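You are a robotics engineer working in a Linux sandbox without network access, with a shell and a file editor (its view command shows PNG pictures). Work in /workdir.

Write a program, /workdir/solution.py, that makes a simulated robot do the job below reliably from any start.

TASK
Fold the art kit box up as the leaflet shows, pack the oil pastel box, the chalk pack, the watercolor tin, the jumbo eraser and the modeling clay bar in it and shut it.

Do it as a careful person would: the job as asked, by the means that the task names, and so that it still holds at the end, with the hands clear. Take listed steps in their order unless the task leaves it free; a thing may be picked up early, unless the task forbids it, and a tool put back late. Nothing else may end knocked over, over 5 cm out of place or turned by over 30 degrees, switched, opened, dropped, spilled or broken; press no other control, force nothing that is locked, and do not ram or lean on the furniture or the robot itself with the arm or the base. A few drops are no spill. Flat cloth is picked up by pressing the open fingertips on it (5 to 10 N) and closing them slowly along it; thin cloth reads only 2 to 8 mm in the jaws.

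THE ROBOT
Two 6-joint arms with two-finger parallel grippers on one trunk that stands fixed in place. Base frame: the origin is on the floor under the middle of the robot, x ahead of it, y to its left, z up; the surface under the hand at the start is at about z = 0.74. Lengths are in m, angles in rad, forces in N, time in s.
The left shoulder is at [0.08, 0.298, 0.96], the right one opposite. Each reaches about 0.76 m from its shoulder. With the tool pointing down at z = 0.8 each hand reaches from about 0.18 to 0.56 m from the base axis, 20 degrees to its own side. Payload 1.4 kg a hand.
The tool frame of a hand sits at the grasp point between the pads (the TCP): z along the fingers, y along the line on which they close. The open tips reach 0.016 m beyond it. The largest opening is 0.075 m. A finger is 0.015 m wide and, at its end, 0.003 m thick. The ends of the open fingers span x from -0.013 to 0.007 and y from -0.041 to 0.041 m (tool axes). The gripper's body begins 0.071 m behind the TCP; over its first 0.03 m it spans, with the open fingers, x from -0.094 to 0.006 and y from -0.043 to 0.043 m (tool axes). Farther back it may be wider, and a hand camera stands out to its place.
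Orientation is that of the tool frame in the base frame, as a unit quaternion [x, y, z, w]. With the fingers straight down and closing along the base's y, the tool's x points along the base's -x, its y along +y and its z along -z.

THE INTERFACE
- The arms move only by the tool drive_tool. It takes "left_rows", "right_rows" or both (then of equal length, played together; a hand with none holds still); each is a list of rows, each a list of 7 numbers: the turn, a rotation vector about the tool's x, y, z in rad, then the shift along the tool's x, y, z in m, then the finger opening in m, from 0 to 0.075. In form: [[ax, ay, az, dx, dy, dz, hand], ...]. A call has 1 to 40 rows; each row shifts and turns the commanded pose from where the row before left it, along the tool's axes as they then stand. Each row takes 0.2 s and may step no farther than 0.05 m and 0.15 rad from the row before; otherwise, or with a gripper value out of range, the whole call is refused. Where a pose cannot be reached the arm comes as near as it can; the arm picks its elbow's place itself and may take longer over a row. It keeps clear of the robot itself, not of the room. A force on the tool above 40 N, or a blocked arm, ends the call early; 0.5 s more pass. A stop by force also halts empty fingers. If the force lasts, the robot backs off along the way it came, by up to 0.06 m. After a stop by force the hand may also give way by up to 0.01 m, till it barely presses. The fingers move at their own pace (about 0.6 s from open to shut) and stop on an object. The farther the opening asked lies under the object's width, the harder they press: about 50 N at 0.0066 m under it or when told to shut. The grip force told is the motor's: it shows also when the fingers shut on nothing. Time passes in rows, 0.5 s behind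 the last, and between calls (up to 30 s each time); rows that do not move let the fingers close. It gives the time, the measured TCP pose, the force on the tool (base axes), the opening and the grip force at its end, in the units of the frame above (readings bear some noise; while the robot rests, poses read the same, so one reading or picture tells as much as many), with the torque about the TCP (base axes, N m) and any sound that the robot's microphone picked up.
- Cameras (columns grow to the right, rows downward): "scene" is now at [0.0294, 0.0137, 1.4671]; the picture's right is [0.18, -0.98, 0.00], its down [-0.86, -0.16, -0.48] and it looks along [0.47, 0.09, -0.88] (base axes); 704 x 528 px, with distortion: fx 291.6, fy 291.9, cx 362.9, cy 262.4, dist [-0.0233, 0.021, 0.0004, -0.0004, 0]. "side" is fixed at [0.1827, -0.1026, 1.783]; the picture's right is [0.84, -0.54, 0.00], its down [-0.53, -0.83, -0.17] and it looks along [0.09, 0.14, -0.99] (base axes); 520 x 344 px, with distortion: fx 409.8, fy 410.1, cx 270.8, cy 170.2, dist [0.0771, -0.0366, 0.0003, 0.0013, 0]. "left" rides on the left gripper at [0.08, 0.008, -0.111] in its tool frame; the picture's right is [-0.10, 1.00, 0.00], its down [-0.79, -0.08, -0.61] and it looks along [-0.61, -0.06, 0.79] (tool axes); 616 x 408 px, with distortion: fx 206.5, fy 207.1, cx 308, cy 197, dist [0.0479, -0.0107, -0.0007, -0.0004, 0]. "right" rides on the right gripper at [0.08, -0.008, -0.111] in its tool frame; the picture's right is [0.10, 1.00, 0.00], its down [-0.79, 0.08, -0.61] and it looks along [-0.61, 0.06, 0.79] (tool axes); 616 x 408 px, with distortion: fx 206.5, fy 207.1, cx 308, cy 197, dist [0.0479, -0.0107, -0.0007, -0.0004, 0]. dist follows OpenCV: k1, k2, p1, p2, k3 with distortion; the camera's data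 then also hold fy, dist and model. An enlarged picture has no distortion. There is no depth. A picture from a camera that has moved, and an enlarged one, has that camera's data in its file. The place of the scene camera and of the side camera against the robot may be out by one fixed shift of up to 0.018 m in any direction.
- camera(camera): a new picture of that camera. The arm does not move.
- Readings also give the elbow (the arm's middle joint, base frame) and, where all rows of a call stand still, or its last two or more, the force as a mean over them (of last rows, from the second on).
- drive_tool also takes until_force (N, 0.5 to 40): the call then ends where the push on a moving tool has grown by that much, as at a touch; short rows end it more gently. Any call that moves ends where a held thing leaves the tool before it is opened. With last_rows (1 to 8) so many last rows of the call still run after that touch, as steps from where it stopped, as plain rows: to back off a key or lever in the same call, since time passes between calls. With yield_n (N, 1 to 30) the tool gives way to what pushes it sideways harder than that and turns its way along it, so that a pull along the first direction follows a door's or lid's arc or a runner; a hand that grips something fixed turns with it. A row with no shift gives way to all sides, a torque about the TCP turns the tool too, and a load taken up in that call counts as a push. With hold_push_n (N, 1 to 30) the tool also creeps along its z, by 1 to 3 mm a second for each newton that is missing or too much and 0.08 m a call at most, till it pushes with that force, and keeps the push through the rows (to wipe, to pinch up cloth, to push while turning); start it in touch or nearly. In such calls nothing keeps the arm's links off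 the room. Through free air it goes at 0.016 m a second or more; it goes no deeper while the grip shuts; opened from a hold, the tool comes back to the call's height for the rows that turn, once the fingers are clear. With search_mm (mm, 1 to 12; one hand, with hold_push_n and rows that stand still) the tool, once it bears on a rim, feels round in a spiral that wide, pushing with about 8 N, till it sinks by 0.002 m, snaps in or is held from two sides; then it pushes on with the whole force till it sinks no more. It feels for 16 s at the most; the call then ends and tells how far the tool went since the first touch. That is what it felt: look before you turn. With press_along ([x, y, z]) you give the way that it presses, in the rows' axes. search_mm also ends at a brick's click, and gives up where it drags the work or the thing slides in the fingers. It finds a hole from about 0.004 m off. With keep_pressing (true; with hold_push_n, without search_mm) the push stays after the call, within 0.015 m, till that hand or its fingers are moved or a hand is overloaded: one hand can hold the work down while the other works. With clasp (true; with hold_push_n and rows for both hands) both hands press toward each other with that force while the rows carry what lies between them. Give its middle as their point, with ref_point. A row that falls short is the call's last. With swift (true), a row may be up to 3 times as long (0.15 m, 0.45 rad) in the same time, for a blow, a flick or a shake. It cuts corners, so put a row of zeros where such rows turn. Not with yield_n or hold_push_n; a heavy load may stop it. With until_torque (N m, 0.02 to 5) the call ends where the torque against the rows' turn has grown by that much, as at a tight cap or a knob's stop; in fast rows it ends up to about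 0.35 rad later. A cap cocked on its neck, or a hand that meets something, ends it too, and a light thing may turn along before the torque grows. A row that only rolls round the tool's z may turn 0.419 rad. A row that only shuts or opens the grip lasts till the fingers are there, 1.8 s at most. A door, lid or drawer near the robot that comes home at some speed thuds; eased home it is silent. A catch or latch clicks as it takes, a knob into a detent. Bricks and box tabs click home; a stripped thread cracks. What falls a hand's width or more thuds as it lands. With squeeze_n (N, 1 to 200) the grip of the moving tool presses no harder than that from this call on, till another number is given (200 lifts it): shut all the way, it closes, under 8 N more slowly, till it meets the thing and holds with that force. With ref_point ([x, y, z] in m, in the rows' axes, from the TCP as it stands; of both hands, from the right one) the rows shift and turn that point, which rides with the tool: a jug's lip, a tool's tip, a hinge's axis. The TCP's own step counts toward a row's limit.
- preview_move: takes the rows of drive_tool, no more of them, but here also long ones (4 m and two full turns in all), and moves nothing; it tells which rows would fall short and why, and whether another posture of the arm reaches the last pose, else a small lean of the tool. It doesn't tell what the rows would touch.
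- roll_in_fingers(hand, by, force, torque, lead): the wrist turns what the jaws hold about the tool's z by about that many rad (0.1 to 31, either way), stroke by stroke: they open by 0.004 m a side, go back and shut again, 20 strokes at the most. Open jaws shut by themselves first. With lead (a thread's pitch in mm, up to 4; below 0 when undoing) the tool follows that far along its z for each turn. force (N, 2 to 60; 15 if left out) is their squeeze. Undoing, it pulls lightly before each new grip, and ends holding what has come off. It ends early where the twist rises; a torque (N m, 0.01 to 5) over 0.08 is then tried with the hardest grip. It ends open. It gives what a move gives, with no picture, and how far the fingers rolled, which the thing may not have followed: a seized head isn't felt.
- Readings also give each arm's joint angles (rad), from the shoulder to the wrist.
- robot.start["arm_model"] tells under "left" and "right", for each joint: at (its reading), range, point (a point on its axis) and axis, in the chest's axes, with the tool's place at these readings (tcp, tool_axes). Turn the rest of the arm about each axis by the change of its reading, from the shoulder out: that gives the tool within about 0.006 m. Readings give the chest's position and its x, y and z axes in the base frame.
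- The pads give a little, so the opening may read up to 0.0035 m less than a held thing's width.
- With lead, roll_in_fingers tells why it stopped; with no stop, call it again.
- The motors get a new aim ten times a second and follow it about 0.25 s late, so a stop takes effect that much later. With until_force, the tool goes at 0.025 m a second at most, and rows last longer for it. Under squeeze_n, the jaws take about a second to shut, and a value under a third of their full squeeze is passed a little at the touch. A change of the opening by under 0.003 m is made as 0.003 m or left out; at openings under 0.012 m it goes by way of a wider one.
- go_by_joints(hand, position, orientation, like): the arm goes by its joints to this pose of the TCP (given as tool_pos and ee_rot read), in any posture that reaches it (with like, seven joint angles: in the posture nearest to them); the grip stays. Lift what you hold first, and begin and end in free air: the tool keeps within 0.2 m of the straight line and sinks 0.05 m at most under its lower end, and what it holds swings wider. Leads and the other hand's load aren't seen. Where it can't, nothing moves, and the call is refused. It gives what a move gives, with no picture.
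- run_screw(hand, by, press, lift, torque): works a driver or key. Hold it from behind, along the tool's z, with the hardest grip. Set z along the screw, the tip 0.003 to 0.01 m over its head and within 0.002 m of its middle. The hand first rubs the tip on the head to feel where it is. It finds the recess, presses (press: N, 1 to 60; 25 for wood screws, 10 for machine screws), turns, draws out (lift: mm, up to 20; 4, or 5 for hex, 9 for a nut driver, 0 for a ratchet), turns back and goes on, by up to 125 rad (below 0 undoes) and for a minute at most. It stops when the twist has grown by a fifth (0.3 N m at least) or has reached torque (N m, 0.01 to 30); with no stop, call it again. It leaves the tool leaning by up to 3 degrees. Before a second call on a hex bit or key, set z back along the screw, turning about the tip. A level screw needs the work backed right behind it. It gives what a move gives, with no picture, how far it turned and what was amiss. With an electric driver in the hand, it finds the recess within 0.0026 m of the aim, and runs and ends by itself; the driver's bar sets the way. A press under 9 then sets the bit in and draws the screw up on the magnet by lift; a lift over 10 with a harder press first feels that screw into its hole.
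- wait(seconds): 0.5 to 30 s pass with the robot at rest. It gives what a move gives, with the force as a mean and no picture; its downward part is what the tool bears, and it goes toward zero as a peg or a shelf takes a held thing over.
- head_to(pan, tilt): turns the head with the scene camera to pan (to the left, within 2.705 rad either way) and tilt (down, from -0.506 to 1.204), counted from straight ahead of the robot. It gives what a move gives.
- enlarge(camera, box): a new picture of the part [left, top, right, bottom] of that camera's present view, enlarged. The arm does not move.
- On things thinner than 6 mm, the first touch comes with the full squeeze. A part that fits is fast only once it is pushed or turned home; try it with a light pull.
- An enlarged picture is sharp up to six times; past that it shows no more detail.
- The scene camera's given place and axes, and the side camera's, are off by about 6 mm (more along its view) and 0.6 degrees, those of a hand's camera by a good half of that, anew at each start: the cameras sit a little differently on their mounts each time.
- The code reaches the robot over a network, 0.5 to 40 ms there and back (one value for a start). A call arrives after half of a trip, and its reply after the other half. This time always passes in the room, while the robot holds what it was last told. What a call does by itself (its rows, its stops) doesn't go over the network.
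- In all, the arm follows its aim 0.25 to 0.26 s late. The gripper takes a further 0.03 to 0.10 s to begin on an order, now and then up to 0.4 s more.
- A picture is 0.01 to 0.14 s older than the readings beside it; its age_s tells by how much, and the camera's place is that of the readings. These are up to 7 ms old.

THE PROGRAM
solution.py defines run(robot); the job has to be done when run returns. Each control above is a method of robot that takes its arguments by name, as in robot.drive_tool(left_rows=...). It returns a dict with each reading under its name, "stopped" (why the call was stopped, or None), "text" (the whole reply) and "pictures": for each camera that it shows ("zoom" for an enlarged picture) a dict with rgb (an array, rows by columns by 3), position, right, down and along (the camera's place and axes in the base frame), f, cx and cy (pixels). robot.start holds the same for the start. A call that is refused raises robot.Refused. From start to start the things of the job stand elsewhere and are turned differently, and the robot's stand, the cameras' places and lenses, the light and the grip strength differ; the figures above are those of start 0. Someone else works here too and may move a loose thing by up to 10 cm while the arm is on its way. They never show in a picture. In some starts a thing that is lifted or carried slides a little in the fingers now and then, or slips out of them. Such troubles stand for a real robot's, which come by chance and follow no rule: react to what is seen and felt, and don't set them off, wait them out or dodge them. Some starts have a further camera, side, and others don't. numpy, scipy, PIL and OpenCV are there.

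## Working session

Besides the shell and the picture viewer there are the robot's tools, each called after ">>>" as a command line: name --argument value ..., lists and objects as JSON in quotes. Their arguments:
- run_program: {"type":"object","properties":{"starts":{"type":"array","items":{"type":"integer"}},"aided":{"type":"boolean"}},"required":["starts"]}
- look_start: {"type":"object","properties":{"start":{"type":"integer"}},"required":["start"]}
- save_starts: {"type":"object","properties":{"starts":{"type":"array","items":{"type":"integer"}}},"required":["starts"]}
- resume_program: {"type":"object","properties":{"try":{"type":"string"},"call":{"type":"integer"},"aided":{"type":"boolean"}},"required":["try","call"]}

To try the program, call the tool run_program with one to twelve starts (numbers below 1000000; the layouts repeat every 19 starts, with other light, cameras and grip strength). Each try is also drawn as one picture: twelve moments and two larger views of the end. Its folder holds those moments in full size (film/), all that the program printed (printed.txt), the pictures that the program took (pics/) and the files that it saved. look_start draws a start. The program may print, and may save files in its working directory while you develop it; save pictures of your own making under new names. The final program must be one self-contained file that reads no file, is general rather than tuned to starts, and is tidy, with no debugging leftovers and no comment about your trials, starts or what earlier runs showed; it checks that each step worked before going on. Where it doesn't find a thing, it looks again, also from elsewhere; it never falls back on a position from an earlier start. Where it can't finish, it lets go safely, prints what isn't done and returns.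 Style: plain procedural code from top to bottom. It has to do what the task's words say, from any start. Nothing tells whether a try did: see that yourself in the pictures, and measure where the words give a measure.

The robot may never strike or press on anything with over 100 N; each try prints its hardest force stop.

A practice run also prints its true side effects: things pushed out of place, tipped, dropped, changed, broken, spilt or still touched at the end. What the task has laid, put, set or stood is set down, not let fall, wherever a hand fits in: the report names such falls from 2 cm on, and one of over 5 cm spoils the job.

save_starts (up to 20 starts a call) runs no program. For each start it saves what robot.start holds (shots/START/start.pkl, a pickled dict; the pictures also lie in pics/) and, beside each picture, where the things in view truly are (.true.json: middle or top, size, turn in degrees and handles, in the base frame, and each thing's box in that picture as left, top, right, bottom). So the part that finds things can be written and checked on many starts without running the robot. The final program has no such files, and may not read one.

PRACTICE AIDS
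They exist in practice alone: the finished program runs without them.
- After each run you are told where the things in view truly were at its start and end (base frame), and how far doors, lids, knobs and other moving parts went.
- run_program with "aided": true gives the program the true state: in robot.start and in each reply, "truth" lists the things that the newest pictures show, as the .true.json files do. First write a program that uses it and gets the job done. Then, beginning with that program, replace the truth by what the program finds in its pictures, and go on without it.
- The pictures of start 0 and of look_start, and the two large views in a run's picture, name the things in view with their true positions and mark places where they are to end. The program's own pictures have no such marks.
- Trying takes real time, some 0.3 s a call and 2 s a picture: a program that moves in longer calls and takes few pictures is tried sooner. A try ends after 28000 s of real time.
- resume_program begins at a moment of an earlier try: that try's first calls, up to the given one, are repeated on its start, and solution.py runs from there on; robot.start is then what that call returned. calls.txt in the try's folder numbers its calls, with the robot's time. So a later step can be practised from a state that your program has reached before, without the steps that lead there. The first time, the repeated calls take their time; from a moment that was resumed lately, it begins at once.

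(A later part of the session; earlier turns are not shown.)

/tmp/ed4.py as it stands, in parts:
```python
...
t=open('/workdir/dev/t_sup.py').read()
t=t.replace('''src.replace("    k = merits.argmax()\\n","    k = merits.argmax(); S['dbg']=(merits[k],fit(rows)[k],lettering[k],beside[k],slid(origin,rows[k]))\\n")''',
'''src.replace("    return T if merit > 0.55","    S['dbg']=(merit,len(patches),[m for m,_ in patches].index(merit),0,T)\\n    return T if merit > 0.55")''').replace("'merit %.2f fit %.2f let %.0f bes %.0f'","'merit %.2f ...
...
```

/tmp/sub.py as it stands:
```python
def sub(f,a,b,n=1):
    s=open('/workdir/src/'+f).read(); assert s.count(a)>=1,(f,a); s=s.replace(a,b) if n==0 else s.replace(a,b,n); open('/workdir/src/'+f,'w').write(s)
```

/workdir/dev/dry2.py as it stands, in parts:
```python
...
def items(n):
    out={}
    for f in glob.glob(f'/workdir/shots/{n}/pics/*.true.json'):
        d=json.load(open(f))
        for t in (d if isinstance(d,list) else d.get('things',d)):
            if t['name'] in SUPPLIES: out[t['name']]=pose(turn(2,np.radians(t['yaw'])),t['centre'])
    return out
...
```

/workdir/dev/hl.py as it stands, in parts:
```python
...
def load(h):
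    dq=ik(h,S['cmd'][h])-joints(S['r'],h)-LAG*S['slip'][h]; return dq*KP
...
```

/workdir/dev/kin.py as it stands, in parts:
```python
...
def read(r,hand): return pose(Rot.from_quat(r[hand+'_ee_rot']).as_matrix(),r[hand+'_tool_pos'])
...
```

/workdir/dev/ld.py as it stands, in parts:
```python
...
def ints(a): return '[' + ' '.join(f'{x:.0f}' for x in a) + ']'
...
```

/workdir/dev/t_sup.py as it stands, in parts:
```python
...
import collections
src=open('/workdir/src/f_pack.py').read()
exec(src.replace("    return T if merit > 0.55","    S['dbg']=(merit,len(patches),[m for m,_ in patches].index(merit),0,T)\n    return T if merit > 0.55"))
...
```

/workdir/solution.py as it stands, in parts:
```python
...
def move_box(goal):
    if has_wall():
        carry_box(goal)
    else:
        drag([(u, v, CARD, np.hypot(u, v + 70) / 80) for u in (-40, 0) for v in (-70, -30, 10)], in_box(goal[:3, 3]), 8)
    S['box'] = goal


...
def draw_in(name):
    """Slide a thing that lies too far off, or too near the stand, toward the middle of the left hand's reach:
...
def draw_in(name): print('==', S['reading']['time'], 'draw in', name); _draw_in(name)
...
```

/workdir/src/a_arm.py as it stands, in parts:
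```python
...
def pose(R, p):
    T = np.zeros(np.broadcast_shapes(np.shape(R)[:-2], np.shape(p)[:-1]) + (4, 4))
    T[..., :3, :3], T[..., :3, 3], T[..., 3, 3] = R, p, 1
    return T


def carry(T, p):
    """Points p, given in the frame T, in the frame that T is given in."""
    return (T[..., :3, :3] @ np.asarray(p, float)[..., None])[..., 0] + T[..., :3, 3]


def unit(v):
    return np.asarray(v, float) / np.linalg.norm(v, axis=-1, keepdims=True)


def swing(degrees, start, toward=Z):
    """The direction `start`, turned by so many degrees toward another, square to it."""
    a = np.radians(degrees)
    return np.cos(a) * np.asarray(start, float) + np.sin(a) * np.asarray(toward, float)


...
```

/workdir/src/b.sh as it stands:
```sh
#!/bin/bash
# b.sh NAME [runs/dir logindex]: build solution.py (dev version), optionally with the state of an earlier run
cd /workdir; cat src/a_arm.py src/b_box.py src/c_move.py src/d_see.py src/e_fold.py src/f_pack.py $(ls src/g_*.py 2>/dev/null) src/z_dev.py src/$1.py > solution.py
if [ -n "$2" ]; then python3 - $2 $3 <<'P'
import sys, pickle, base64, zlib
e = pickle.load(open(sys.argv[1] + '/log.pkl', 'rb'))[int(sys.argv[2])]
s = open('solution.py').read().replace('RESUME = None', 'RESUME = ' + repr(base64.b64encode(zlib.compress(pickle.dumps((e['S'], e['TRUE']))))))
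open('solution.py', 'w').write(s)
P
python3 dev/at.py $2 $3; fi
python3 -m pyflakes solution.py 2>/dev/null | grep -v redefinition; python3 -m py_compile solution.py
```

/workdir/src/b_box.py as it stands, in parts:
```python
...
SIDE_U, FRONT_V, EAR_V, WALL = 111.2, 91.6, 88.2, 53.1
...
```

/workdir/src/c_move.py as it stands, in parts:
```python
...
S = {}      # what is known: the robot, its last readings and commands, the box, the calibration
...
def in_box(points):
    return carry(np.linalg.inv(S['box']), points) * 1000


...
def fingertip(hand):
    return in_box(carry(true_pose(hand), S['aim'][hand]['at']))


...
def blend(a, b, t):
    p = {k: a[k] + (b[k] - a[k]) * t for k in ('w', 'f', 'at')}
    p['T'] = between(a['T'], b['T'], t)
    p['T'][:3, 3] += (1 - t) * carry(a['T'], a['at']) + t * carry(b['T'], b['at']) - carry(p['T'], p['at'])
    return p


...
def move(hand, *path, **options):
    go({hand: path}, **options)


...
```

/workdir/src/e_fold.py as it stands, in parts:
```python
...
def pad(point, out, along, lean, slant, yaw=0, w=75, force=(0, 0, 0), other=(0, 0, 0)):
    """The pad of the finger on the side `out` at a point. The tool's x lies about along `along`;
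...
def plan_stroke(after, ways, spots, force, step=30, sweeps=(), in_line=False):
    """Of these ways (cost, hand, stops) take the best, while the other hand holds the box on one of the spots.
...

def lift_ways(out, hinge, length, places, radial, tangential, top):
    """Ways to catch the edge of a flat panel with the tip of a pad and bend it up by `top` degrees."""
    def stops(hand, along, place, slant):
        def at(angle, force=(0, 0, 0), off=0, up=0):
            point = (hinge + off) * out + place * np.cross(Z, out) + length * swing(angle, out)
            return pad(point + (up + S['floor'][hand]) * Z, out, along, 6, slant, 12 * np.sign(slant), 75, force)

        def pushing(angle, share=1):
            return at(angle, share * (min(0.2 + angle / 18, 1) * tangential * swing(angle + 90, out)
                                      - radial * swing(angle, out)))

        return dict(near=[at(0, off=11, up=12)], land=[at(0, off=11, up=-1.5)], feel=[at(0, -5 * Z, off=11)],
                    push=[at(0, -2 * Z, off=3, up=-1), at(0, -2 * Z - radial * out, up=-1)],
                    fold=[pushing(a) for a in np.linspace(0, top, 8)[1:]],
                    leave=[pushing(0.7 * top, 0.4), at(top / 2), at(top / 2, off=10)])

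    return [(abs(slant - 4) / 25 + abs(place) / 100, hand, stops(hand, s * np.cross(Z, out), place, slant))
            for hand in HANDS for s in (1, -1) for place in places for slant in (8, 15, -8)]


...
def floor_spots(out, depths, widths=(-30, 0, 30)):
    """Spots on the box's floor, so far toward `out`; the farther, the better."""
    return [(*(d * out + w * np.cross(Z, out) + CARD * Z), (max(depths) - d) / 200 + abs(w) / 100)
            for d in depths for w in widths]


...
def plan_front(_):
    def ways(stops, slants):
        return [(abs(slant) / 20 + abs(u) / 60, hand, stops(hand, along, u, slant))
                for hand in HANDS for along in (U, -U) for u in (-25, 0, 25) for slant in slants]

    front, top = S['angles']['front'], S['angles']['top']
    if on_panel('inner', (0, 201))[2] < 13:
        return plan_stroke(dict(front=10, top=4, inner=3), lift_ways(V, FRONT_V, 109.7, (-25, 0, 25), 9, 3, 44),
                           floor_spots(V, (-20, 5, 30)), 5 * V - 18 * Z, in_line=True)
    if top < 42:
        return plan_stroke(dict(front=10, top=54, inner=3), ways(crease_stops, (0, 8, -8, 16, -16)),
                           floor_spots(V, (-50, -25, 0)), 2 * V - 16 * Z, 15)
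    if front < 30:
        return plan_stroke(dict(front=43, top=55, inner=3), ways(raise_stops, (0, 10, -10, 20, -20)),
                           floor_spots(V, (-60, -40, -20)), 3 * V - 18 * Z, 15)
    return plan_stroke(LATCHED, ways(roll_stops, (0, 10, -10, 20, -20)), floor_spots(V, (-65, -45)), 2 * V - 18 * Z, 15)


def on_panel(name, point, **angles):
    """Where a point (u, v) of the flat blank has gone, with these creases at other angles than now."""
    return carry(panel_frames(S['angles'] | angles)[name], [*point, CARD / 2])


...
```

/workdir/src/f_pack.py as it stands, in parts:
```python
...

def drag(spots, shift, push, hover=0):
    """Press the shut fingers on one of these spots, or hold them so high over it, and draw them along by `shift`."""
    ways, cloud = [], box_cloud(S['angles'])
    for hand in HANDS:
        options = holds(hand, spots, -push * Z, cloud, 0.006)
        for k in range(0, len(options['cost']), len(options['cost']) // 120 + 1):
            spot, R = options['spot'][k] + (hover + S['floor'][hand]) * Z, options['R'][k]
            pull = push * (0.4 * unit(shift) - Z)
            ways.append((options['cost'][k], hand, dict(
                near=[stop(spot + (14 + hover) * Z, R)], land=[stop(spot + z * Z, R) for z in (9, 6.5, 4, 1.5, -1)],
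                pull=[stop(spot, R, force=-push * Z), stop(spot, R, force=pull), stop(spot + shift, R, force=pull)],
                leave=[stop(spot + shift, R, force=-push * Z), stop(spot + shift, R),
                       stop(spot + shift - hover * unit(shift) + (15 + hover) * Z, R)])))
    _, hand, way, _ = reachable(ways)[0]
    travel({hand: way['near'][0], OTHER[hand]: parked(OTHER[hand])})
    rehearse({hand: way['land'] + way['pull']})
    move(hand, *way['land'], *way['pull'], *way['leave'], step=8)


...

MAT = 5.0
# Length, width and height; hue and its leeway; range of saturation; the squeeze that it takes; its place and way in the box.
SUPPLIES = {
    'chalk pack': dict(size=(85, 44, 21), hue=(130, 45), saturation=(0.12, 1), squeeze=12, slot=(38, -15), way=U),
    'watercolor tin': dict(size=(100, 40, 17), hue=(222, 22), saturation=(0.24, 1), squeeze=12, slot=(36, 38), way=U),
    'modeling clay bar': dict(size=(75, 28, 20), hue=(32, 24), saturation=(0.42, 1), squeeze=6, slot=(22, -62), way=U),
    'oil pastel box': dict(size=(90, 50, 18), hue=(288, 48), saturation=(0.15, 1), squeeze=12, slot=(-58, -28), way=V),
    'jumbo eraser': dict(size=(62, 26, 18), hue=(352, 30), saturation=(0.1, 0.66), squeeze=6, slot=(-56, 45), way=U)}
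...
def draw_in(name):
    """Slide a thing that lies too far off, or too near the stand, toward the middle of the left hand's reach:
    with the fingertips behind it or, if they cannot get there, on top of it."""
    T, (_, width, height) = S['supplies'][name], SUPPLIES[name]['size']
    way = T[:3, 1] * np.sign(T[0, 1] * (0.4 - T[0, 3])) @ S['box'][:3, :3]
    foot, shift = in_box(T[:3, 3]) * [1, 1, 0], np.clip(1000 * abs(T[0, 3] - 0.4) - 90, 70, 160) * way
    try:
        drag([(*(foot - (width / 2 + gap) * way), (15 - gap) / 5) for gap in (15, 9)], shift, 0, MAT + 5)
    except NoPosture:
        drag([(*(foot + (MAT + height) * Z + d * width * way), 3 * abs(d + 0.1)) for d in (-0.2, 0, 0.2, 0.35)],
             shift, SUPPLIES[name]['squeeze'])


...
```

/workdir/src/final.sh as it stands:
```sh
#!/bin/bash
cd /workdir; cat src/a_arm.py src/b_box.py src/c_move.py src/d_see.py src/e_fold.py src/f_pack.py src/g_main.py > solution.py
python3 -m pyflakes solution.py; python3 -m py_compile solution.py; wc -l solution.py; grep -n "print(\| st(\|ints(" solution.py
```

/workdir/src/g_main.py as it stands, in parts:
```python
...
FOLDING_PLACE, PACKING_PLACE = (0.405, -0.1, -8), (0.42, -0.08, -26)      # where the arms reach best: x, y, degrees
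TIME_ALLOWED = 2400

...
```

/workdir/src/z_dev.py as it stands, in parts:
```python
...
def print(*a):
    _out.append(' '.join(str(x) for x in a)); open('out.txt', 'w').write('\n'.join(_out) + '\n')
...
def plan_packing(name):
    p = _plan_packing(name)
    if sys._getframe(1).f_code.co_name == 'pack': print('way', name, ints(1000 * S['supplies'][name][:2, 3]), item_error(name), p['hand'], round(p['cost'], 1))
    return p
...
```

```bash
cd /workdir; python3 - <<'E'
import glob,re,numpy as np
for f in sorted(glob.glob('runs/10[3-8]_*/out.txt')):
    L=open(f).read().split('\n'); on=False
    for i,l in enumerate(L):
        if l.startswith('==') : on = "'front': 10, 'top': 4" in l
        if on and ' fold ' in l and 'inner=1' in l:
            m=[x for x in re.findall(r'\[(-?\d+) (-?\d+) (-?\d+)\] e\[(-?\d+) (-?\d+) (-?\d+)\] F\[(-?\d+) (-?\d+) (-?\d+)\] w(\d+)',l) if int(x[-1])>60]
            if m:
                x=list(map(int,m[0])); nxt=[k for k in L[i+1:i+9] if ' fold ' in k]
                print(f[5:16], x[1:3], x[7:9], 'r=%.0f'%np.hypot(x[1]-91.6,x[2]), re.findall(r'(?:front|top|inner)=\S+',l.split('|box')[-1])[-3:], '->', re.findall(r'(?:top|inner)=\S+',nxt[0]) if nxt else '')
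E
grep -n "^def go" -A48 src/c_move.py; grep -n "def fingertip" -A6 src/*.py; grep -n "draw in" -B3 -A6 runs/10[0-7]_*/out.txt | cut -c1-200 | tail -40
```

```text
104_start22 [153, 72] [-6, -1] r=95 ['front=18', 'top=49', 'inner=14'] -> ['top=102', 'inner=10']
104_start28 [147, 71] [-5, -1] r=90 ['front=16', 'top=57', 'inner=14'] -> ['top=94', 'inner=15']
104_start35 [149, 70] [-6, -2] r=91 ['front=19', 'top=51', 'inner=14'] -> ['top=101', 'inner=9']
104_start42 [145, 68] [-5, 0] r=86 ['front=23', 'top=50', 'inner=14'] -> ['top=93', 'inner=15']
107_start38 [149, 71] [-5, 0] r=91 ['front=17', 'top=55', 'inner=14'] -> ['top=101', 'inner=8']
107_start39 [144, 71] [-5, -2] r=88 ['front=20', 'top=56', 'inner=14'] -> ['top=32']
107_start41 [145, 76] [-5, -2] r=93 ['front=17', 'top=58', 'inner=14'] -> ['top=102', 'inner=8']
107_start43 [147, 70] [-6, 0] r=89 ['front=17', 'top=57', 'inner=14'] -> ['top=101', 'inner=8']
107_start44 [145, 67] [-5, -1] r=86 ['front=14', 'top=62', 'inner=14'] -> ['top=103', 'inner=8']
107_start48 [143, 79] [-6, -3] r=94 ['front=47', 'top=16', 'inner=11'] -> 
107_start49 [143, 67] [-5, 0] r=84 ['front=15', 'top=62', 'inner=14'] -> ['top=103', 'inner=8']
107_start53 [140, 70] [-4, 1] r=85 ['front=18', 'top=63', 'inner=15'] -> 
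107_start54 [146, 73] [-5, -1] r=91 ['front=17', 'top=58', 'inner=14'] -> ['top=102', 'inner=9']
107_start55 [140, 66] [-4, 1] r=82 ['front=15', 'top=65', 'inner=13'] -> ['top=94', 'inner=15']
107_start56 [146, 72] [-5, -1] r=90 ['front=16', 'top=59', 'inner=14'] -> ['top=100', 'inner=8']
107_start61 [139, 67] [-5, -1] r=82 ['front=17', 'top=66', 'inner=13'] -> ['top=104', 'inner=8']
108_start59 [144, 73] [-5, -2] r=90 ['front=18', 'top=58', 'inner=14'] -> ['top=98', 'inner=8']
108_start60 [151, 77] [-7, -3] r=97 ['front=28', 'top=38', 'inner=14'] -> ['top=23', 'inner=87']
108_start63 [149, 72] [-6, -1] r=92 ['front=19', 'top=54', 'inner=15'] -> ['top=102', 'inner=8']
108_start64 [149, 74] [-6, -1] r=94 ['front=21', 'top=49', 'inner=14'] -> ['top=103', 'inner=8']
108_start65 [139, 74] [-4, -1] r=88 ['front=19', 'top=63', 'inner=14'] -> ['top=102', 'inner=8']
108_start66 [145, 74] [-6, -4] r=91 ['front=22', 'top=52', 'inner=15'] -> ['top=93', 'inner=16']
108_start67 [142, 74] [-5, -2] r=90 ['front=26', 'top=48', 'inner=14'] -> 
108_start69 [150, 76] [-6, -3] r=96 ['front=33', 'top=29', 'inner=14'] -> ['top=16', 'inner=94']
108_start70 [147, 75] [-5, -1] r=93 ['front=20', 'top=53', 'inner=14'] -> ['top=98', 'inner=8']
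108_start71 [148, 76] [-6, -4] r=95 ['front=22', 'top=48', 'inner=15'] -> ['top=100', 'inner=8']
108_start75 [151, 73] [-6, -1] r=94 ['front=18', 'top=50', 'inner=15'] -> ['top=93', 'inner=14']
108_start80 [146, 67] [-5, 0] r=86 ['front=15', 'top=60', 'inner=14'] -> ['top=102', 'inner=8']
135:def go(paths, step=30, rest=0, holding=False, **options):
136-    """Play the hands' paths (hand -> list of stops) together, so many mm a row at most."""
137-    aim, slip = ({h: S[k][h] for h in paths} for k in ('aim', 'slip'))
138-    states = []
139-    for i in range(max(len(path) for path in paths.values())):
140-        begin, end = dict(aim), {h: path[min(i, len(path) - 1)] for h, path in paths.items()}
141-        parts = max(np.ceil(max(np.array([*distance(begin[h]['T'], end[h]['T']),
142-                                          np.linalg.norm(begin[h]['f'] - end[h]['f'])])
143-                                / [step / 1000, 0.125, 3])) for h in paths)
144-        for t in np.arange(1, max(parts, 1) + 1) / max(parts, 1):
145-            states.append({})
146-            for h in paths:
147-                p = blend(begin[h], end[h], t)
148-                moved = joints_for(h, p['T']) - joints_for(h, aim[h]['T'])
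149-                aim[h], slip[h] = p, np.clip(slip[h] + moved / 0.002, -1, 1)
150-                q = joints_told(h, p) + LAG * slip[h]
151-                if min(margin(q), margin(joints_for(h, p['T']))) < 0.005:
152-                    raise Trouble(f'the {h} hand cannot reach')
153-                states[-1][h] = tool_at(h, q), p, slip[h]
154-    play(states + states[-1:] * rest, holding, options)
155-
156-
157-def move(hand, *path, **options):
158-    go({hand: path}, **options)
159-
160-
161-def rehearse(*parts):
162-    """Make sure that the arms can play these parts (hand -> stops), one after the other, from where they are."""
163-    states = [{h: (S['told'][h], S['aim'][h]['w']) for h in HANDS}]
164-    for paths in parts:
165-        for i in range(max(len(path) for path in paths.values())):
166-            stops = {h: path[min(i, len(path) - 1)] for h, path in paths.items()}
167-            state = states[-1] | {h: (tool_at(h, joints_told(h, p)), p['w']) for h, p in stops.items()}
168-            states += [state] * any(not np.allclose(state[h][0], states[-1][h][0]) for h in HANDS)
169-    states = [states[k] for k in np.linspace(0, len(states) - 1, min(len(states), 40)).astype(int)]
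170-    rows = {h + '_rows': rows_for(*map(list, zip(*[state[h] for state in states])), S['told'][h]) for h in HANDS}
171-    answer = call('preview_move', **rows)['text']
172-    if 'fall short' in answer:
173-        raise Trouble('no way for the arms: ' + answer[:200])
174-
175-
176-def raised(p, mm, w=None):
177-    """The same stop, higher and with no push."""
178-    return dict(p, T=pose(np.eye(3), mm / 1000 * Z) @ p['T'], f=np.zeros(6), w=p['w'] if w is None else w / 1000)
179-
180-
181-def parked(hand):
182-    """Out of the scene camera's way, with the hand's camera on the box."""
183-    s = 1 if hand == 'left' else -1
src/c_move.py:64:def fingertip(hand):
src/c_move.py-65-    return in_box(carry(true_pose(hand), S['aim'][hand]['at']))
src/c_move.py-66-
src/c_move.py-67-
src/c_move.py-68-def start_from_reading(hand):
src/c_move.py-69-    S['told'][hand] = read_pose(hand)
src/c_move.py-70-    S['slip'][hand] = np.zeros(6)
runs/107_start41/out.txt-354-found 569 {'clay': '[733 -33]err [323 104] -81'} missing set()
runs/107_start41/out.txt-355-found 570 {'pastel': '[351 -72]err [-1 -1] 0', 'chalk': '[437 -98]err [-2 0] -1', 'watercolor': '[471 -57]err [-3 -2] -1', 'jumbo': '[389 -10]err [0 -2] -6'} missing set()
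runs/107_start41/out.txt-356-== 1439.5 pack modeling clay bar
runs/107_start41/out.txt-357-  no posture no posture found
runs/107_start41/out.txt:358:== 1439.5 draw in modeling clay bar
runs/107_start41/out.txt-359-trouble: 570 no posture found
runs/107_start41/out.txt-360-look 50 @574 m0.97 0.416 -0.075 -24  | err [-1 1] -0.4
runs/107_start41/out.txt-361-found 575 {'clay': '[732 -31]err [322 106] -84'} missing set()
runs/107_start41/out.txt-362-found 576 {'pastel': '[351 -72]err [-1 -1] 0', 'chalk': '[437 -98]err [-2 -0] -1', 'jumbo': '[389 -10]err [0 -2] -6', 'watercolor': '[471 -57]err [-3 -2] -1'} missing set(
runs/107_start41/out.txt-363-TROUBLE 576 could not pack the modeling clay bar
runs/107_start41/out.txt-364-end t 1444.3
--
runs/107_start44/out.txt-225-407 lower |l [-56 47 10] e[0 2 -4] F[0 -0 -1] w25 |box [12 10 1] -24 0 
runs/107_start44/out.txt-226-408 land |l [-55 47 -0] e[1 2 -4] F[0 -0 -3] w25 |box [12 10 1] -24 0 
runs/107_start44/out.txt-227-409 leave |l [-56 48 66] e[-0 3 -6] F[0 0 1] w31 |box [12 10 1] -24 0 
runs/107_start44/out.txt:228:== 1222.5 draw in modeling clay bar
runs/107_start44/out.txt-229-411 leave |l [-171 194 36] e[3 9 -3] F[-0 -2 -2] w0 |box [12 10 1] -24 0 
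runs/107_start44/out.txt-230-look 32 @415 m0.95 0.393 -0.083 -24 near_front=90(-73) near_back=73(83) | err [-1 -1] 0.5
runs/107_start44/out.txt-231-found 416 {'clay': '[221 169]err [3 1] 0'} missing set()
runs/107_start44/out.txt-232-found 417 {'watercolor': '[446 -62]err [-3 -1] -1', 'pastel': '[323 -90]err [0 1] -1', 'chalk': '[428 -112]err [-1 0] -1', 'jumbo': '[365 -18]err [1 -1] -1'} missing set()
runs/107_start44/out.txt-233-== 1237.8 pack modeling clay bar
runs/107_start44/out.txt-234-way modeling clay bar [221 169] err [3 1] 0 left 4.0
--
runs/107_start61/out.txt-188-360 lower |l [-56 42 8] e[0 -3 -4] F[-0 1 1] w25 |box [3 6 1] -33 0 
runs/107_start61/out.txt-189-361 land |l [-56 42 -2] e[0 -3 -5] F[-0 1 -1] w25 |box [3 6 1] -33 0 
runs/107_start61/out.txt-190-362 leave |l [-56 43 64] e[0 -2 -7] F[0 0 -0] w31 |box [3 6 1] -33 0 
runs/107_start61/out.txt:191:== 1011.3 draw in oil pastel box
runs/107_start61/out.txt-192-364 leave |l [-216 149 31] e[2 5 -4] F[-0 -1 0] w0 |box [3 6 1] -33 0 
runs/107_start61/out.txt-193-look 27 @368 m0.96 0.421 -0.079 -34  | err [-0 -2] -0.2
runs/107_start61/out.txt-194-found 375 {'pastel': '[209 149]err [3 -1] -1'} missing {'watercolor tin'}
runs/107_start61/out.txt-195-found 376 {'clay': '[407 -146]err [-0 1] -1', 'chalk': '[440 -113]err [-1 -0] 0', 'jumbo': '[399 -15]err [-1 -0] 0'} missing set()
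runs/107_start61/out.txt-196-== 1043.2 pack oil pastel box
runs/107_start61/out.txt-197-  no posture no posture found
runs/107_start61/out.txt:198:== 1043.2 draw in oil pastel box
runs/107_start61/out.txt-199-378 leave |l [-226 144 34] e[0 5 -2] F[0 -1 1] w0 |box [3 6 1] -33 0 
runs/107_start61/out.txt-200-look 28 @382 m0.96 0.421 -0.079 -34  | err [-0 -2] -0.2
runs/107_start61/out.txt-201-found 389 {'pastel': '[241 154]err [3 0] 0'} missing {'watercolor tin'}
runs/107_start61/out.txt-202-found 390 {'clay': '[407 -146]err [-0 1] -1', 'chalk': '[440 -113]err [-1 -0] -1', 'jumbo': '[399 -15]err [-1 -0] -1'} missing set()
runs/107_start61/out.txt-203-== 1073.7 pack oil pastel box
runs/107_start61/out.txt-204-way oil pastel box [241 154] err [3 0] 0 left 1.1
```

```bash
cd /workdir; cat dev/ld.py | head -30; cat > /tmp/t1.py <<'E'
exec(open('/workdir/dev/ld.py').read())
import pickle,time
log=pickle.load(open('/workdir/runs/108_start80/log.pkl','rb'))
S.update(log[353]['S']); 
T0=S['supplies']['oil pastel box'].copy(); print(T0[:2,3], np.degrees(np.arctan2(T0[1,0],T0[0,0])))
for x in (0.200,0.208,0.216,0.224,0.232):
    T=T0.copy(); T[0,3]=x; T[1,3]=0.148+(x-0.183)*0.4; S['supplies']['oil pastel box']=T; t=time.time()
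    try: p=plan_packing('oil pastel box'); print(x,p['cost'],p['hand'],round(time.time()-t,1))
    except Trouble as e: print(x,e)
for k in (347,348):
    print(log[k]['name'], log[k]['r']['left_tool_pos'], [ (t['name'],np.round(t['centre'],3)) for t in log[k]['r'].get('truth',[]) if 'mat' in t['name'] or 'pastel' in t['name']])
E
timeout 60 python3 /tmp/t1.py; grep -n "^def reachable" -A32 src/c_move.py; grep -n "^def blend" -A8 src/c_move.py
```

```text
# load the src files with a start-9 calibration, for offline planning
import sys, numpy as np
exec(''.join(open(f'/workdir/src/{n}.py').read() for n in ('a_arm', 'b_box', 'c_move', 'd_see', 'e_fold', 'f_pack', 'g_main')))
np.set_printoptions(precision=2, suppress=True, linewidth=200)
def ints(a): return '[' + ' '.join(f'{x:.0f}' for x in a) + ']'
S['offset'] = {h: np.zeros(6) for h in HANDS}
S['sag'] = {h: np.radians([0, 0.1, 0.1, 0.5, 0, 0]) for h in HANDS}
S['packed'] = set(); S['supplies'] = {}; S['mat'] = {}; S['leaflet'] = pose(np.eye(3), [0.9, 0, 0.74]); S['leaflet width'] = 0.4
S['failures'] = 0; S['dice'] = np.random.default_rng(0)
S['floor'] = {'left': 0, 'right': 0}
def place(x, y, a): S['box'] = pose(turn(2, np.radians(a)), [x, y, 0.74])
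DONE = {'far': 90, 'near': 90, 'far front': 90, 'near front': 90, 'far back': 83, 'near back': 83, 'front': 90, 'top': 82, 'inner': 98}
S['angles'] = {n: 0 for n in PANELS} | DONE
import pickle, time, copy, glob
def load_views(d):
    V = pickle.load(open(d + '/views.pkl', 'rb'))
    for v in V:
        v['rgb'] = cv2.imdecode(v['png'], 1); v['light'] = np.log(v['rgb'].mean(2, dtype=np.float32) + 20)
    return V
def load_log(d): return pickle.load(open(d + '/log.pkl', 'rb'))
def drawn(v, box, row, eye, w=None):
    fr = frames_for(row); seen = np.flatnonzero(np.any(rim_in_sight(box, fr, eye, np.arange(len(RIM))), 0)); sp, ways = rim_pixels(v, box, fr, eye, seen)
    c = contrast(v, sp, ways, 2); ok = in_picture(v, sp); im = cv2.resize(v['rgb'], None, fx=2, fy=2, interpolation=cv2.INTER_CUBIC)
    for p, k in zip(sp[ok], c[ok]): cv2.circle(im, (int(p[0] * 2), int(p[1] * 2)), 2, (0, 255, 0) if k > 0.3 else (255, 0, 0), -1)
    return im
sys.path.insert(0, '/workdir/dev'); from viz import montage
[0.25 0.18] -83.0
0.2 no posture found
0.208 no posture found
0.216 no posture found
0.224 3.1400952488749843 left 0.7
0.232 2.0093432091889025 left 0.6
drive_tool [0.2053, 0.1542, 0.7836] [('oil pastel box', array([0.19, 0.15, 0.75])), ('supplies mat', array([0.32, 0.16, 0.74]))]
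drive_tool [0.3195, 0.1931, 0.7862] [('oil pastel box', array([0.25, 0.18, 0.75])), ('supplies mat', array([0.38, 0.18, 0.74]))]
344:def reachable(ways):
345-    """Those of the ways (cost, hand, stops by stage) that the arm can go, the best first, with the arm's balls."""
346-    rated = []
347-    for cost, hand, stops in ways:
348-        p = stacked([p for stage in stops.values() for p in stage])
349-        q = np.array([joints_for(hand, p['T']), joints_told(hand, p)])
350-        room = margin(q).min()
351-        if room > 0.03:
352-            c = balls(hand, q, p['w'])
353-            gap = min(room_around(c[0]).min(), trunk_gap(c[1]).min())
354-            cost += 10 * max(0.15 - room, 0) + 100 * max(0.015 - gap, 0) + 80 * max(overreach(hand, q).max() - 0.095, 0)
355-            rated += [(cost + whim(), hand, stops, c)] * int(gap > 0.005)
356-    if not rated:
357-        raise NoPosture('no posture found')
358-    return sorted(rated, key=lambda way: way[0])
359-
360-
361-def choose(ways, spots, force, cloud, in_line):
362-    """Of these ways the best one, with a hold of the other hand that keeps clear and, if asked, is in line with its push."""
363-    best, options = (1e3,), {}
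364-    for cost, hand, stops, c in reachable(ways)[:40]:
365-        if hand not in options:
366-            options[hand] = holds(OTHER[hand], spots, force, cloud)
367-        hold, push = options[hand], stops['push'][-1]
368-        arrival = stacked(flight(hand, parked(hand), stops['near'][0], flight_height(70), 8)[-5:-1])
369-        c = np.concatenate([c, [balls(hand, joints_told(hand, arrival), arrival['w'])] * 2], 1)
370-        aside = np.abs((hold['spot'] - in_box(carry(push['T'], push['at']))) @ unit(np.cross(Z, force))) if in_line else 0
371-        costs = cost + hold['cost'] + (aside / 35) ** 2 + 1e3 * (aside > 36)
372-        unlike = np.unique(c[1, :, 0].round(3), axis=0, return_index=True)[1]
373-        for part in np.array_split(np.argsort(costs)[:3000], 6):
374-            total = costs[part]
375-            for i, told in grid(sorted(unlike, key=lambda i: i * 0.618 % 1), [0, 1]):
376-                part, total = part[total < best[0]], total[total < best[0]]
94:def blend(a, b, t):
95-    p = {k: a[k] + (b[k] - a[k]) * t for k in ('w', 'f', 'at')}
96-    p['T'] = between(a['T'], b['T'], t)
97-    p['T'][:3, 3] += (1 - t) * carry(a['T'], a['at']) + t * carry(b['T'], b['at']) - carry(p['T'], p['at'])
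98-    return p
99-
100-
101-def rows_for(poses, openings, start):
102-    steps = np.linalg.inv(np.array([start] + poses[:-1])) @ np.array(poses)
```

```bash
cd /workdir/src; cp e_fold.py /tmp/e_fold.bak; cp f_pack.py /tmp/f_pack.bak; python3 - <<'E'
exec(open('/tmp/sub.py').read())
sub('e_fold.py', '''def lift_ways(out, hinge, length, places, radial, tangential, top):
    """Ways to catch the edge of a flat panel with the tip of a pad and bend it up by `top` degrees."""
    def stops(hand, along, place, slant):
        def at(angle, force=(0, 0, 0), off=0, up=0):
            point = (hinge + off) * out + place * np.cross(Z, out) + length * swing(angle, out)
            return pad(point + (up + S['floor'][hand]) * Z, out, along, 6, slant, 12 * np.sign(slant), 75, force)

        def pushing(angle, share=1):
            return at(angle, share * (min(0.2 + angle / 18, 1) * tangential * swing(angle + 90, out)
                                      - radial * swing(angle, out)))

        return dict(near=[at(0, off=11, up=12)], land=[at(0, off=11, up=-1.5)], feel=[at(0, -5 * Z, off=11)],
                    push=[at(0, -2 * Z, off=3, up=-1), at(0, -2 * Z - radial * out, up=-1)],
                    fold=[pushing(a) for a in np.linspace(0, top, 8)[1:]],
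                    leave=[pushing(0.7 * top, 0.4), at(top / 2), at(top / 2, off=10)])
''', '''def lift_ways(out, hinge, length, places, radial, tangential, top, bow=0, now=0):
    """Ways to catch the edge of a panel, flat or at `now` degrees, with the tip of a pad and bend it up to `top` degrees.
    Midway the pad pushes toward the hinge by `bow` newtons more, so that a crease across the panel gives, too."""
    def stops(hand, along, place, slant):
        def at(angle, force=(0, 0, 0), off=0, up=0):
            point = (hinge + off) * out + place * np.cross(Z, out) + length * swing(angle, out) - min(now / 2, 8) * Z
            return pad(point + (up + S['floor'][hand]) * Z, out, along, 6, slant, 12 * np.sign(slant), 75, force)

        def pushing(angle, share=1):
            inward = radial + bow * np.interp(angle / top, [0.1, 0.3, 0.7, 1], [0, 1, 1, 0.35])
            return at(angle, share * (min(0.2 + angle / 18, 1) * tangential * swing(angle + 90, out) - inward * swing(angle, out)))

        if now:
            catch = dict(near=[at(now, off=14, up=20)], land=[at(now, off=14)], push=[at(now, off=3), pushing(now, 0.4), pushing(now)])
        else:
            catch = dict(near=[at(0, off=11, up=12)], land=[at(0, off=11, up=-1.5)], feel=[at(0, -5 * Z, off=11)],
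                         push=[at(0, -2 * Z, off=3, up=-1), at(0, -2 * Z - radial * out, up=-1)])
        return catch | dict(fold=[pushing(a) for a in np.linspace(now, top, 8)[1:]],
                            leave=[pushing(0.7 * top, 0.4), at(top / 2), at(top / 2, off=10)])
''')
sub('e_fold.py', '''    if on_panel('inner', (0, 201))[2] < 13:
        return plan_stroke(dict(front=10, top=4, inner=3), lift_ways(V, FRONT_V, 109.7, (-25, 0, 25), 9, 3, 44),
                           floor_spots(V, (-20, 5, 30)), 5 * V - 18 * Z, in_line=True)
''', '''    _, v, z = on_panel('inner', (0, 201)) - FRONT_V * V
    if z < 13:
        return plan_stroke(dict(front=10, top=4, inner=3), lift_ways(V, FRONT_V, 109.7, (-25, 0, 25), 9, 3, 44, 2),
                           floor_spots(V, (-20, 5, 30)), 6 * V - 18 * Z, in_line=True)
    if top < 14 and 9 < front < 30:
        return plan_stroke(dict(front=10, top=24, inner=3),
                           lift_ways(V, FRONT_V, 109.7, (-25, 0, 25), 9.5, 2.4, 44, 3, np.degrees(np.arctan2(z, v))),
                           floor_spots(V, (-20, 5, 30)), 7 * V - 18 * Z, in_line=True)
''')
sub('f_pack.py', '''def drag(spots, shift, push, hover=0):
    """Press the shut fingers on one of these spots, or hold them so high over it, and draw them along by `shift`."""
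''', '''def drag(spots, shift, push, hover=0, enough=None):
    """Press the shut fingers on one of these spots, or hold them so high over it, and draw them along by `shift`,
    or only till they have gone `enough` mm."""
''')
sub('f_pack.py', '''    move(hand, *way['land'], *way['pull'], *way['leave'], step=8)
''', '''    move(hand, *way['land'], way['pull'][0], step=8)
    first = fingertip(hand)
    for t in np.linspace(0, 1, 25 if enough else 2):
        move(hand, blend(*way['pull'][1:], t), step=8)
        if enough and (fingertip(hand) - first) @ unit(shift) > enough:
            break
    back = pose(np.eye(3), S['box'][:3, :3] @ shift * (t - 1) / 1000)
    move(hand, *[dict(p, T=back @ p['T']) for p in way['leave']], step=8)
''')
sub('f_pack.py', '''    with the fingertips behind it or, if they cannot get there, on top of it."""
''', '''    with the fingertips behind it or, if they cannot get there, on top of it. Pressed on from above, it may
    take the mat along; so it then goes no farther than it has to."""
''')
sub('f_pack.py', '''             shift, SUPPLIES[name]['squeeze'])
''', '''             shift, SUPPLIES[name]['squeeze'], enough=max(1000 * abs(T[0, 3] - 0.4) - 174 + 90 * (T[0, 3] > 0.4), 12))
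''')
sub('g_main.py','TIME_ALLOWED = 2400','TIME_ALLOWED = 1800')
E
grep -n "^def stop" -A10 c_move.py; cd /workdir; cat > /tmp/t2.py <<'E'
exec(open('/workdir/dev/ld.py').read())
for run,k in (('108_start60',201),('108_start69',215),('108_start60',191)):
    log=pickle.load(open(f'/workdir/runs/{run}/log.pkl','rb'))
    S.update(log[k]['S']); t=time.time()
    p=plan_front('inner'); print(run,{n:round(S['angles'][n]) for n in ('front','top','inner')},p['after'],p['cost'],p['hand'],round(time.time()-t,1))
    for st,path in p['stops'].items():
        print(st,[(ints(in_box(carry(q['T'],q['at']))[1:]),(S['box'][:3,:3].T@q['f'][:3])[1:].round(1).tolist()) for q in path])
E
timeout 60 python3 /tmp/t2.py; sed -n 225,270p src/d_see.py
```

```text
17:def stop(point, R, w=0, force=(0, 0, 0), finger=0, other=(0, 0, 0)):
18-    """The fingertip at a point (box frame); finger: +1 or -1 for the pad of one finger, 0 for the middle.
19-    `other` is the force that the other finger exerts."""
20-    at = TIP + finger * w / 2000 * V
21-    T = pose(R, np.asarray(point, float) / 1000 - R @ at)
22-    load = np.array([np.add(force, other), np.cross(-finger * w / 1000 * R[:, 1], other)])
23-    return dict(T=S['box'] @ T, w=w / 1000, f=(load @ S['box'][:3, :3].T).ravel(), at=at)
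24-
25-
26-def stacked(path):
27-    return {k: np.array([p[k] for p in path]) for k in ('T', 'w', 'f', 'at')}
108_start60 {'front': 11, 'top': 12, 'inner': 3} {'front': 10, 'top': 24, 'inner': 3} 2.6402528104935485 left 1.2
near [('[209 47]', [0.0, 0.0])]
land [('[209 27]', [0.0, 0.0])]
push [('[198 27]', [0.0, 0.0]), ('[195 27]', [-5.0, -0.7]), ('[195 27]', [-12.6, -1.8])]
fold [('[193 33]', [-12.5, -2.6]), ('[190 40]', [-12.3, -3.4]), ('[187 46]', [-12.0, -4.1]), ('[183 52]', [-11.5, -4.7]), ('[179 57]', [-10.7, -5.0]), ('[175 62]', [-10.0, -5.4]), ('[171 68]', [-9.3, -5.6])]
leave [('[186 47]', [-4.8, -1.7]), ('[193 32]', [0.0, 0.0]), ('[203 32]', [0.0, 0.0])]
108_start69 {'front': 14, 'top': 10, 'inner': 1} {'front': 10, 'top': 24, 'inner': 3} 1.614509151556043 left 1.3
near [('[208 51]', [0.0, 0.0])]
land [('[208 31]', [0.0, 0.0])]
push [('[197 31]', [0.0, 0.0]), ('[194 31]', [-5.0, -0.9]), ('[194 31]', [-12.5, -2.2])]
fold [('[192 37]', [-12.4, -2.9]), ('[189 42]', [-12.2, -3.6]), ('[186 48]', [-12.0, -4.3]), ('[182 53]', [-11.3, -4.7]), ('[179 58]', [-10.6, -5.1]), ('[175 63]', [-9.9, -5.4]), ('[171 68]', [-9.3, -5.6])]
leave [('[186 48]', [-4.8, -1.7]), ('[193 33]', [0.0, 0.0]), ('[203 33]', [0.0, 0.0])]
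108_start60 {'front': 0, 'top': 0, 'inner': 0} {'front': 10, 'top': 4, 'inner': 3} 2.0077352807954383 left 1.2
near [('[212 11]', [0.0, 0.0])]
land [('[212 -2]', [0.0, 0.0])]
feel [('[212 -1]', [0.0, -5.0])]
push [('[204 -2]', [0.0, -2.0]), ('[201 -2]', [-9.0, -2.0])]
fold [('[201 11]', [-9.6, 0.6]), ('[199 23]', [-11.2, 0.3]), ('[195 35]', [-11.4, -0.7]), ('[191 46]', [-11.2, -2.0]), ('[185 56]', [-10.9, -3.1]), ('[178 66]', [-10.0, -3.9]), ('[171 75]', [-9.1, -4.6])]
leave [('[186 55]', [-4.4, -1.2]), ('[193 40]', [0.0, 0.0]), ('[203 40]', [0.0, 0.0])]
        outline = np.flatnonzero(rim_in_sight(S['box'], frames, eye, np.arange(len(RIM)))[0])
        spots, ways = rim_pixels(view, S['box'], frames, eye, outline)
        sigma = max(2 * view['scale'], 0.8)
        colours = cv2.split(cv2.GaussianBlur(np.log(view['rgb'].astype(np.float32) + 20), (0, 0), 0.7 * sigma))
        steps = [sample(colour, spots - sigma * ways) - sample(colour, spots + sigma * ways) for colour in colours]
        found += list(np.abs(steps).max(0)[in_picture(view, spots)] > 0.09)
    return sum(found) / max(len(found), 250)


def locate(views, names, shifted):
    """Find the box in the views of the head and of the parked hands."""
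    if shifted:
        search_box(views, 24, 8, names)
    search_angles(views, names)
    eyes = refine_box(views, names)
    skew = {view['camera']: S['skew'][view['camera']] @ np.linalg.inv(view['eye']) @ eye for view, eye in zip(views[1:], eyes[1:])}
    return dict(match=match(views, eyes), box=S['box'], angles=S['angles'], skew=skew)


def box_views(points):
    views = [take_view(camera, np.r_[points - 0.02, points + 0.02]) for camera in ('scene', *HANDS)]
    return views[:1] + [dict(view, eye=view['eye'] @ S['skew'][view['camera']]) for view in views[1:]]


def find_box(names, expected):
    """Seek the box where and as it should be, then all over the table."""
    fixed = LATCHED if S['angles']['inner'] > 80 else {}
    box, old, views = S['box'], S['angles'] | fixed, box_views(box_points(expected))
    fits = []
    for angles, reach in [(old | expected, 24), (old | expected, 0), (old | expected, 144)] + [(old, 144)] * bool(expected):
        S.update(box=box, angles=angles)
        if reach > 100:
            search_box([table_view(), *views[1:]], reach, 44, names)
            moved = distance(S['box'], box)[0] > 0.02
            fit = locate(box_views(box_points(old, expected)) if moved else views, [name for name in CREASES if name not in fixed], True)
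        else:
            fit = locate(views, names, reach > 0)
        fits.append((fit['match'] - 0.04 * (reach > 100), fit))
        if fits[-1][0] > 0.86:
            break
    rating, fit = max(fits, key=lambda fit: fit[0])
    S.update(fit if rating > 0.7 else dict(box=box, angles=old))
    return rating > 0.7


def look(names=(), expected={}):
```

```bash
cd /workdir/src; python3 - <<'E'
exec(open('/tmp/sub.py').read())
sub('f_pack.py', '''        drag([(*(foot + (MAT + height) * Z + d * width * way), 3 * abs(d + 0.1)) for d in (-0.2, 0, 0.2, 0.35)],
             shift, SUPPLIES[name]['squeeze'], enough=max(1000 * abs(T[0, 3] - 0.4) - 174 + 90 * (T[0, 3] > 0.4), 12))
''','''        needed = max(1000 * (NEAREST_GRASP - T[0, 3]), 12) if T[0, 3] < 0.4 else None
        drag([(*(foot + (MAT + height) * Z + d * width * way), 3 * abs(d + 0.1)) for d in (-0.2, 0, 0.2, 0.35)],
             shift, SUPPLIES[name]['squeeze'], enough=needed)
''')
sub('f_pack.py','MAT = 5.0\n','MAT = 5.0\nNEAREST_GRASP = 0.226      # from this x on, the hand has room beside the stand\n')
E
cd /workdir; bash src/b.sh x8 >/dev/null; timeout 100 python3 dev/mock2.py /workdir/runs/104_start29 2>&1 | tail -5 | cut -c1-200; bash src/final.sh; sed -n 1,16p src/c_move.py; grep -n "^def call" -A16 solution.py; head -24 solution.py
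```

```text
1898 solution.py
230:def panel_points(name, step=8):
238:PANEL_POINTS = {name: panel_points(name) for name in PANELS}
256:def rim_points(step=5):
269:RIM, RIM_OUT, RIM_PANEL, RIM_BEYOND = rim_points()
520:def park_by_joints(hand):
544:                park_by_joints(hand)
822:def box_points(*states):
907:    box, old, views = S['box'], S['angles'] | fixed, box_views(box_points(expected))
914:            fit = locate(box_views(box_points(old, expected)) if moved else views, [name for name in CREASES if name not in fixed], True)
1011:        views = [take_view(camera, box_points()) for camera in ('scene', *HANDS)]
1013:            for p in view_stops(hand, in_room(grid([-100, 0, 90], [-220, -110, 0, 110], [90, 150])), box_points()[RIM_BEYOND < 0][::8], 9):
1016:                    views.append(take_view(hand, box_points()))
1893:            print(f'Stopped: {trouble}. Not done: ' + '; '.join(step[0] for step in STEPS[k:]) + '.')
1898:    print('The box is folded, packed and shut.')

# ---------------------------------------------------------------- moving
# A stop on a hand's way is a dict: the tool's true pose T, the opening w, and the force f that
# the tool point `at` is to exert there. The soft joints are told so much beyond it as that takes.

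class Trouble(Exception):
    """A step did not go as it should."""


class NoPosture(Trouble):
    """The arms cannot get there."""


S = {}      # what is known: the robot, its last readings and commands, the box, the calibration


344:def call(name, **arguments):
345-    try:
346-        reply = getattr(S['robot'], name)(**arguments)
347-    except S['robot'].Refused as refusal:
348-        raise Trouble(f'{name} was refused: {refusal}')
349-    if 'left_tool_pos' in reply:
350-        S['reading'] = reply
351-    return reply
352-
353-
354-def distance(A, B):
355-    return np.linalg.norm(A[:3, 3] - B[:3, 3]), Rotation.from_matrix(A[:3, :3].T @ B[:3, :3]).magnitude()
356-
357-
358-def between(A, B, t):
359-    spin = Rotation.from_matrix(A[:3, :3].T @ B[:3, :3]).as_rotvec()
360-    return pose(A[:3, :3] @ Rotation.from_rotvec(t * spin).as_matrix(), A[:3, 3] + t * (B[:3, 3] - A[:3, 3]))
import re
from contextlib import suppress

import cv2
import numpy as np
from scipy.ndimage import gaussian_filter, map_coordinates, maximum_filter
from scipy.spatial import cKDTree
from scipy.spatial.distance import cdist
from scipy.spatial.transform import Rotation

# ---------------------------------------------------------------- the arms

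HANDS = ('left', 'right')
OTHER = {'left': 'right', 'right': 'left'}
SIGN = {'left': np.array([-1, 1, 1, 1, -1, -1.]), 'right': np.ones(6)}
ROOT = {'left': np.array([0.06, 0.3, 0.96]), 'right': np.array([0.06, -0.3, 0.96])}
LOW = np.array([-2.583, -1.536, 0.035, -1.536, 0.035, -2.059])
HIGH = np.array([3.019, 2.059, 3.054, 1.536, 3.107, 2.059])
WRIST_TO_TCP = np.array([0.044, 0, 0.1663])
STIFFNESS = np.array([80, 80, 80, 10, 10.5, 10])            # of the joints' drives, N m / rad
FLEX = np.radians([0.05, 0.05, 0.06, 0.4, 0.4, 0.4])        # give beyond the encoders, rad / N m
SAG = np.radians([0, 0.1, 0.1, 0.5, 0, 0])                  # the same under the arm's own weight
LAG = np.radians([0.32, 0.8, 0.55, 0.45, 0.45, 0.42])       # by which friction holds a joint back
TIP = np.array([0.001, 0, 0.016])                           # end of the shut fingers, tool axes
python3.13: No module named pyflakes
```

```bash
cd /workdir; cat > /tmp/chk.py <<'E'
import dis,builtins,types
src=open('/workdir/solution.py').read(); code=compile(src,'s','exec'); G={}; exec(code,G)
used=set()
def walk(c):
    for i in dis.get_instructions(c):
        if i.opname in('LOAD_GLOBAL','LOAD_NAME'):
            used.add(i.argval)
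            if i.argval not in G and not hasattr(builtins,i.argval): print('UNDEFINED',i.argval,c.co_name)
    for k in c.co_consts:
        if isinstance(k,types.CodeType): walk(k)
walk(code); print('unused',[n for n in G if n not in used and not n.startswith('__')])
import re
print('keys read',sorted(set(re.findall(r"S\['([a-z ]+)'\]",src))))
E
python3 /tmp/chk.py; grep -n "^def begin" -A22 solution.py; cat > /tmp/t3.py <<'E'
exec(open('/workdir/dev/ld.py').read())
log=pickle.load(open('/workdir/runs/108_start80/log.pkl','rb'))
S.update(log[346]['S'])
def travel(*a,**k): pass
def rehearse(*a,**k): pass
def move(hand,*path,**k):
    S['aim'][hand]=path[-1]; print([ints(1000*carry(p['T'],p['at'])) for p in path][-3:])
def fingertip(h): return in_box(carry(S['aim'][h]['T'],S['aim'][h]['at']))
draw_in('oil pastel box')
print('box'); S['angles']={n:0 for n in S['angles']}; move_box(S['box']@pose(np.eye(3),[0.02,0.03,0]))
E
timeout 40 python3 /tmp/t3.py
```

```text
unused ['run']
keys read ['adrift', 'aim', 'angles', 'box', 'dice', 'failures', 'first x', 'floor', 'leaflet', 'lens', 'mat', 'missed', 'mount', 'offset', 'packed', 'reading', 'robot', 'sag', 'skew', 'slip', 'supplies', 'told']
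1029:def begin(robot):
1030-    S.update(robot=robot, reading=robot.start, told={}, aim={}, slip={}, box=pose(np.eye(3), [0.42, -0.12, TABLE]),
1031-             angles=dict.fromkeys(PANELS, 0), offset=dict.fromkeys(HANDS, np.zeros(6)), sag=dict.fromkeys(HANDS, SAG),
1032-             floor=dict.fromkeys(HANDS, 0), skew=dict.fromkeys(HANDS, np.eye(4)), supplies={}, mat={}, packed=set(), missed=set(), failures=0, adrift=True, dice=np.random.default_rng(0))
1033-    S['lens'] = {camera: dict(f=p['f'], cx=p['cx'], cy=p['cy'], size=np.array(p['rgb'].shape[1::-1]))
1034-                 for camera, p in robot.start['pictures'].items()}
1035-    S['mount'] = {h: np.linalg.inv(read_pose(h)) @ camera_pose(robot.start['pictures'][h]) for h in HANDS}
1036-    for h in HANDS:
1037-        start_from_reading(h)
1038-
1039-# ---------------------------------------------------------------- folding
1040-
1041-def pad(point, out, along, lean, slant, yaw=0, w=75, force=(0, 0, 0), other=(0, 0, 0)):
1042-    """The pad of the finger on the side `out` at a point. The tool's x lies about along `along`;
1043-    the wrist leans by `lean` toward `out` and by `slant` toward `along`."""
1044-    out, along = swing(yaw, out, along), swing(yaw, along, -out)
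1045-    down = swing(slant, -Z, -along)
1046-    R = axes(swing(lean, down, -out), swing(slant, along, -Z))
1047-    return stop(point, R, w, force, np.sign(R[:, 1] @ out), other)
1048-
1049-
1050-def press_on(hand, spot, R, force):
1051-    """Set the shut fingers gently on a spot and lean on it."""
['[193 149 763]', '[193 149 761]', '[193 149 762]']
['[193 149 762]']
['[198 150 762]']
['[202 152 762]']
['[207 154 762]']
['[211 155 762]']
['[216 157 762]']
['[220 159 762]']
['[225 161 762]']
['[225 161 762]', '[225 161 762]', '[225 161 777]']
box
['[383 -138 743]', '[383 -138 741]', '[383 -138 742]']
['[383 -138 742]']
['[416 -122 742]']
['[416 -122 742]', '[416 -122 742]', '[416 -122 757]']
```

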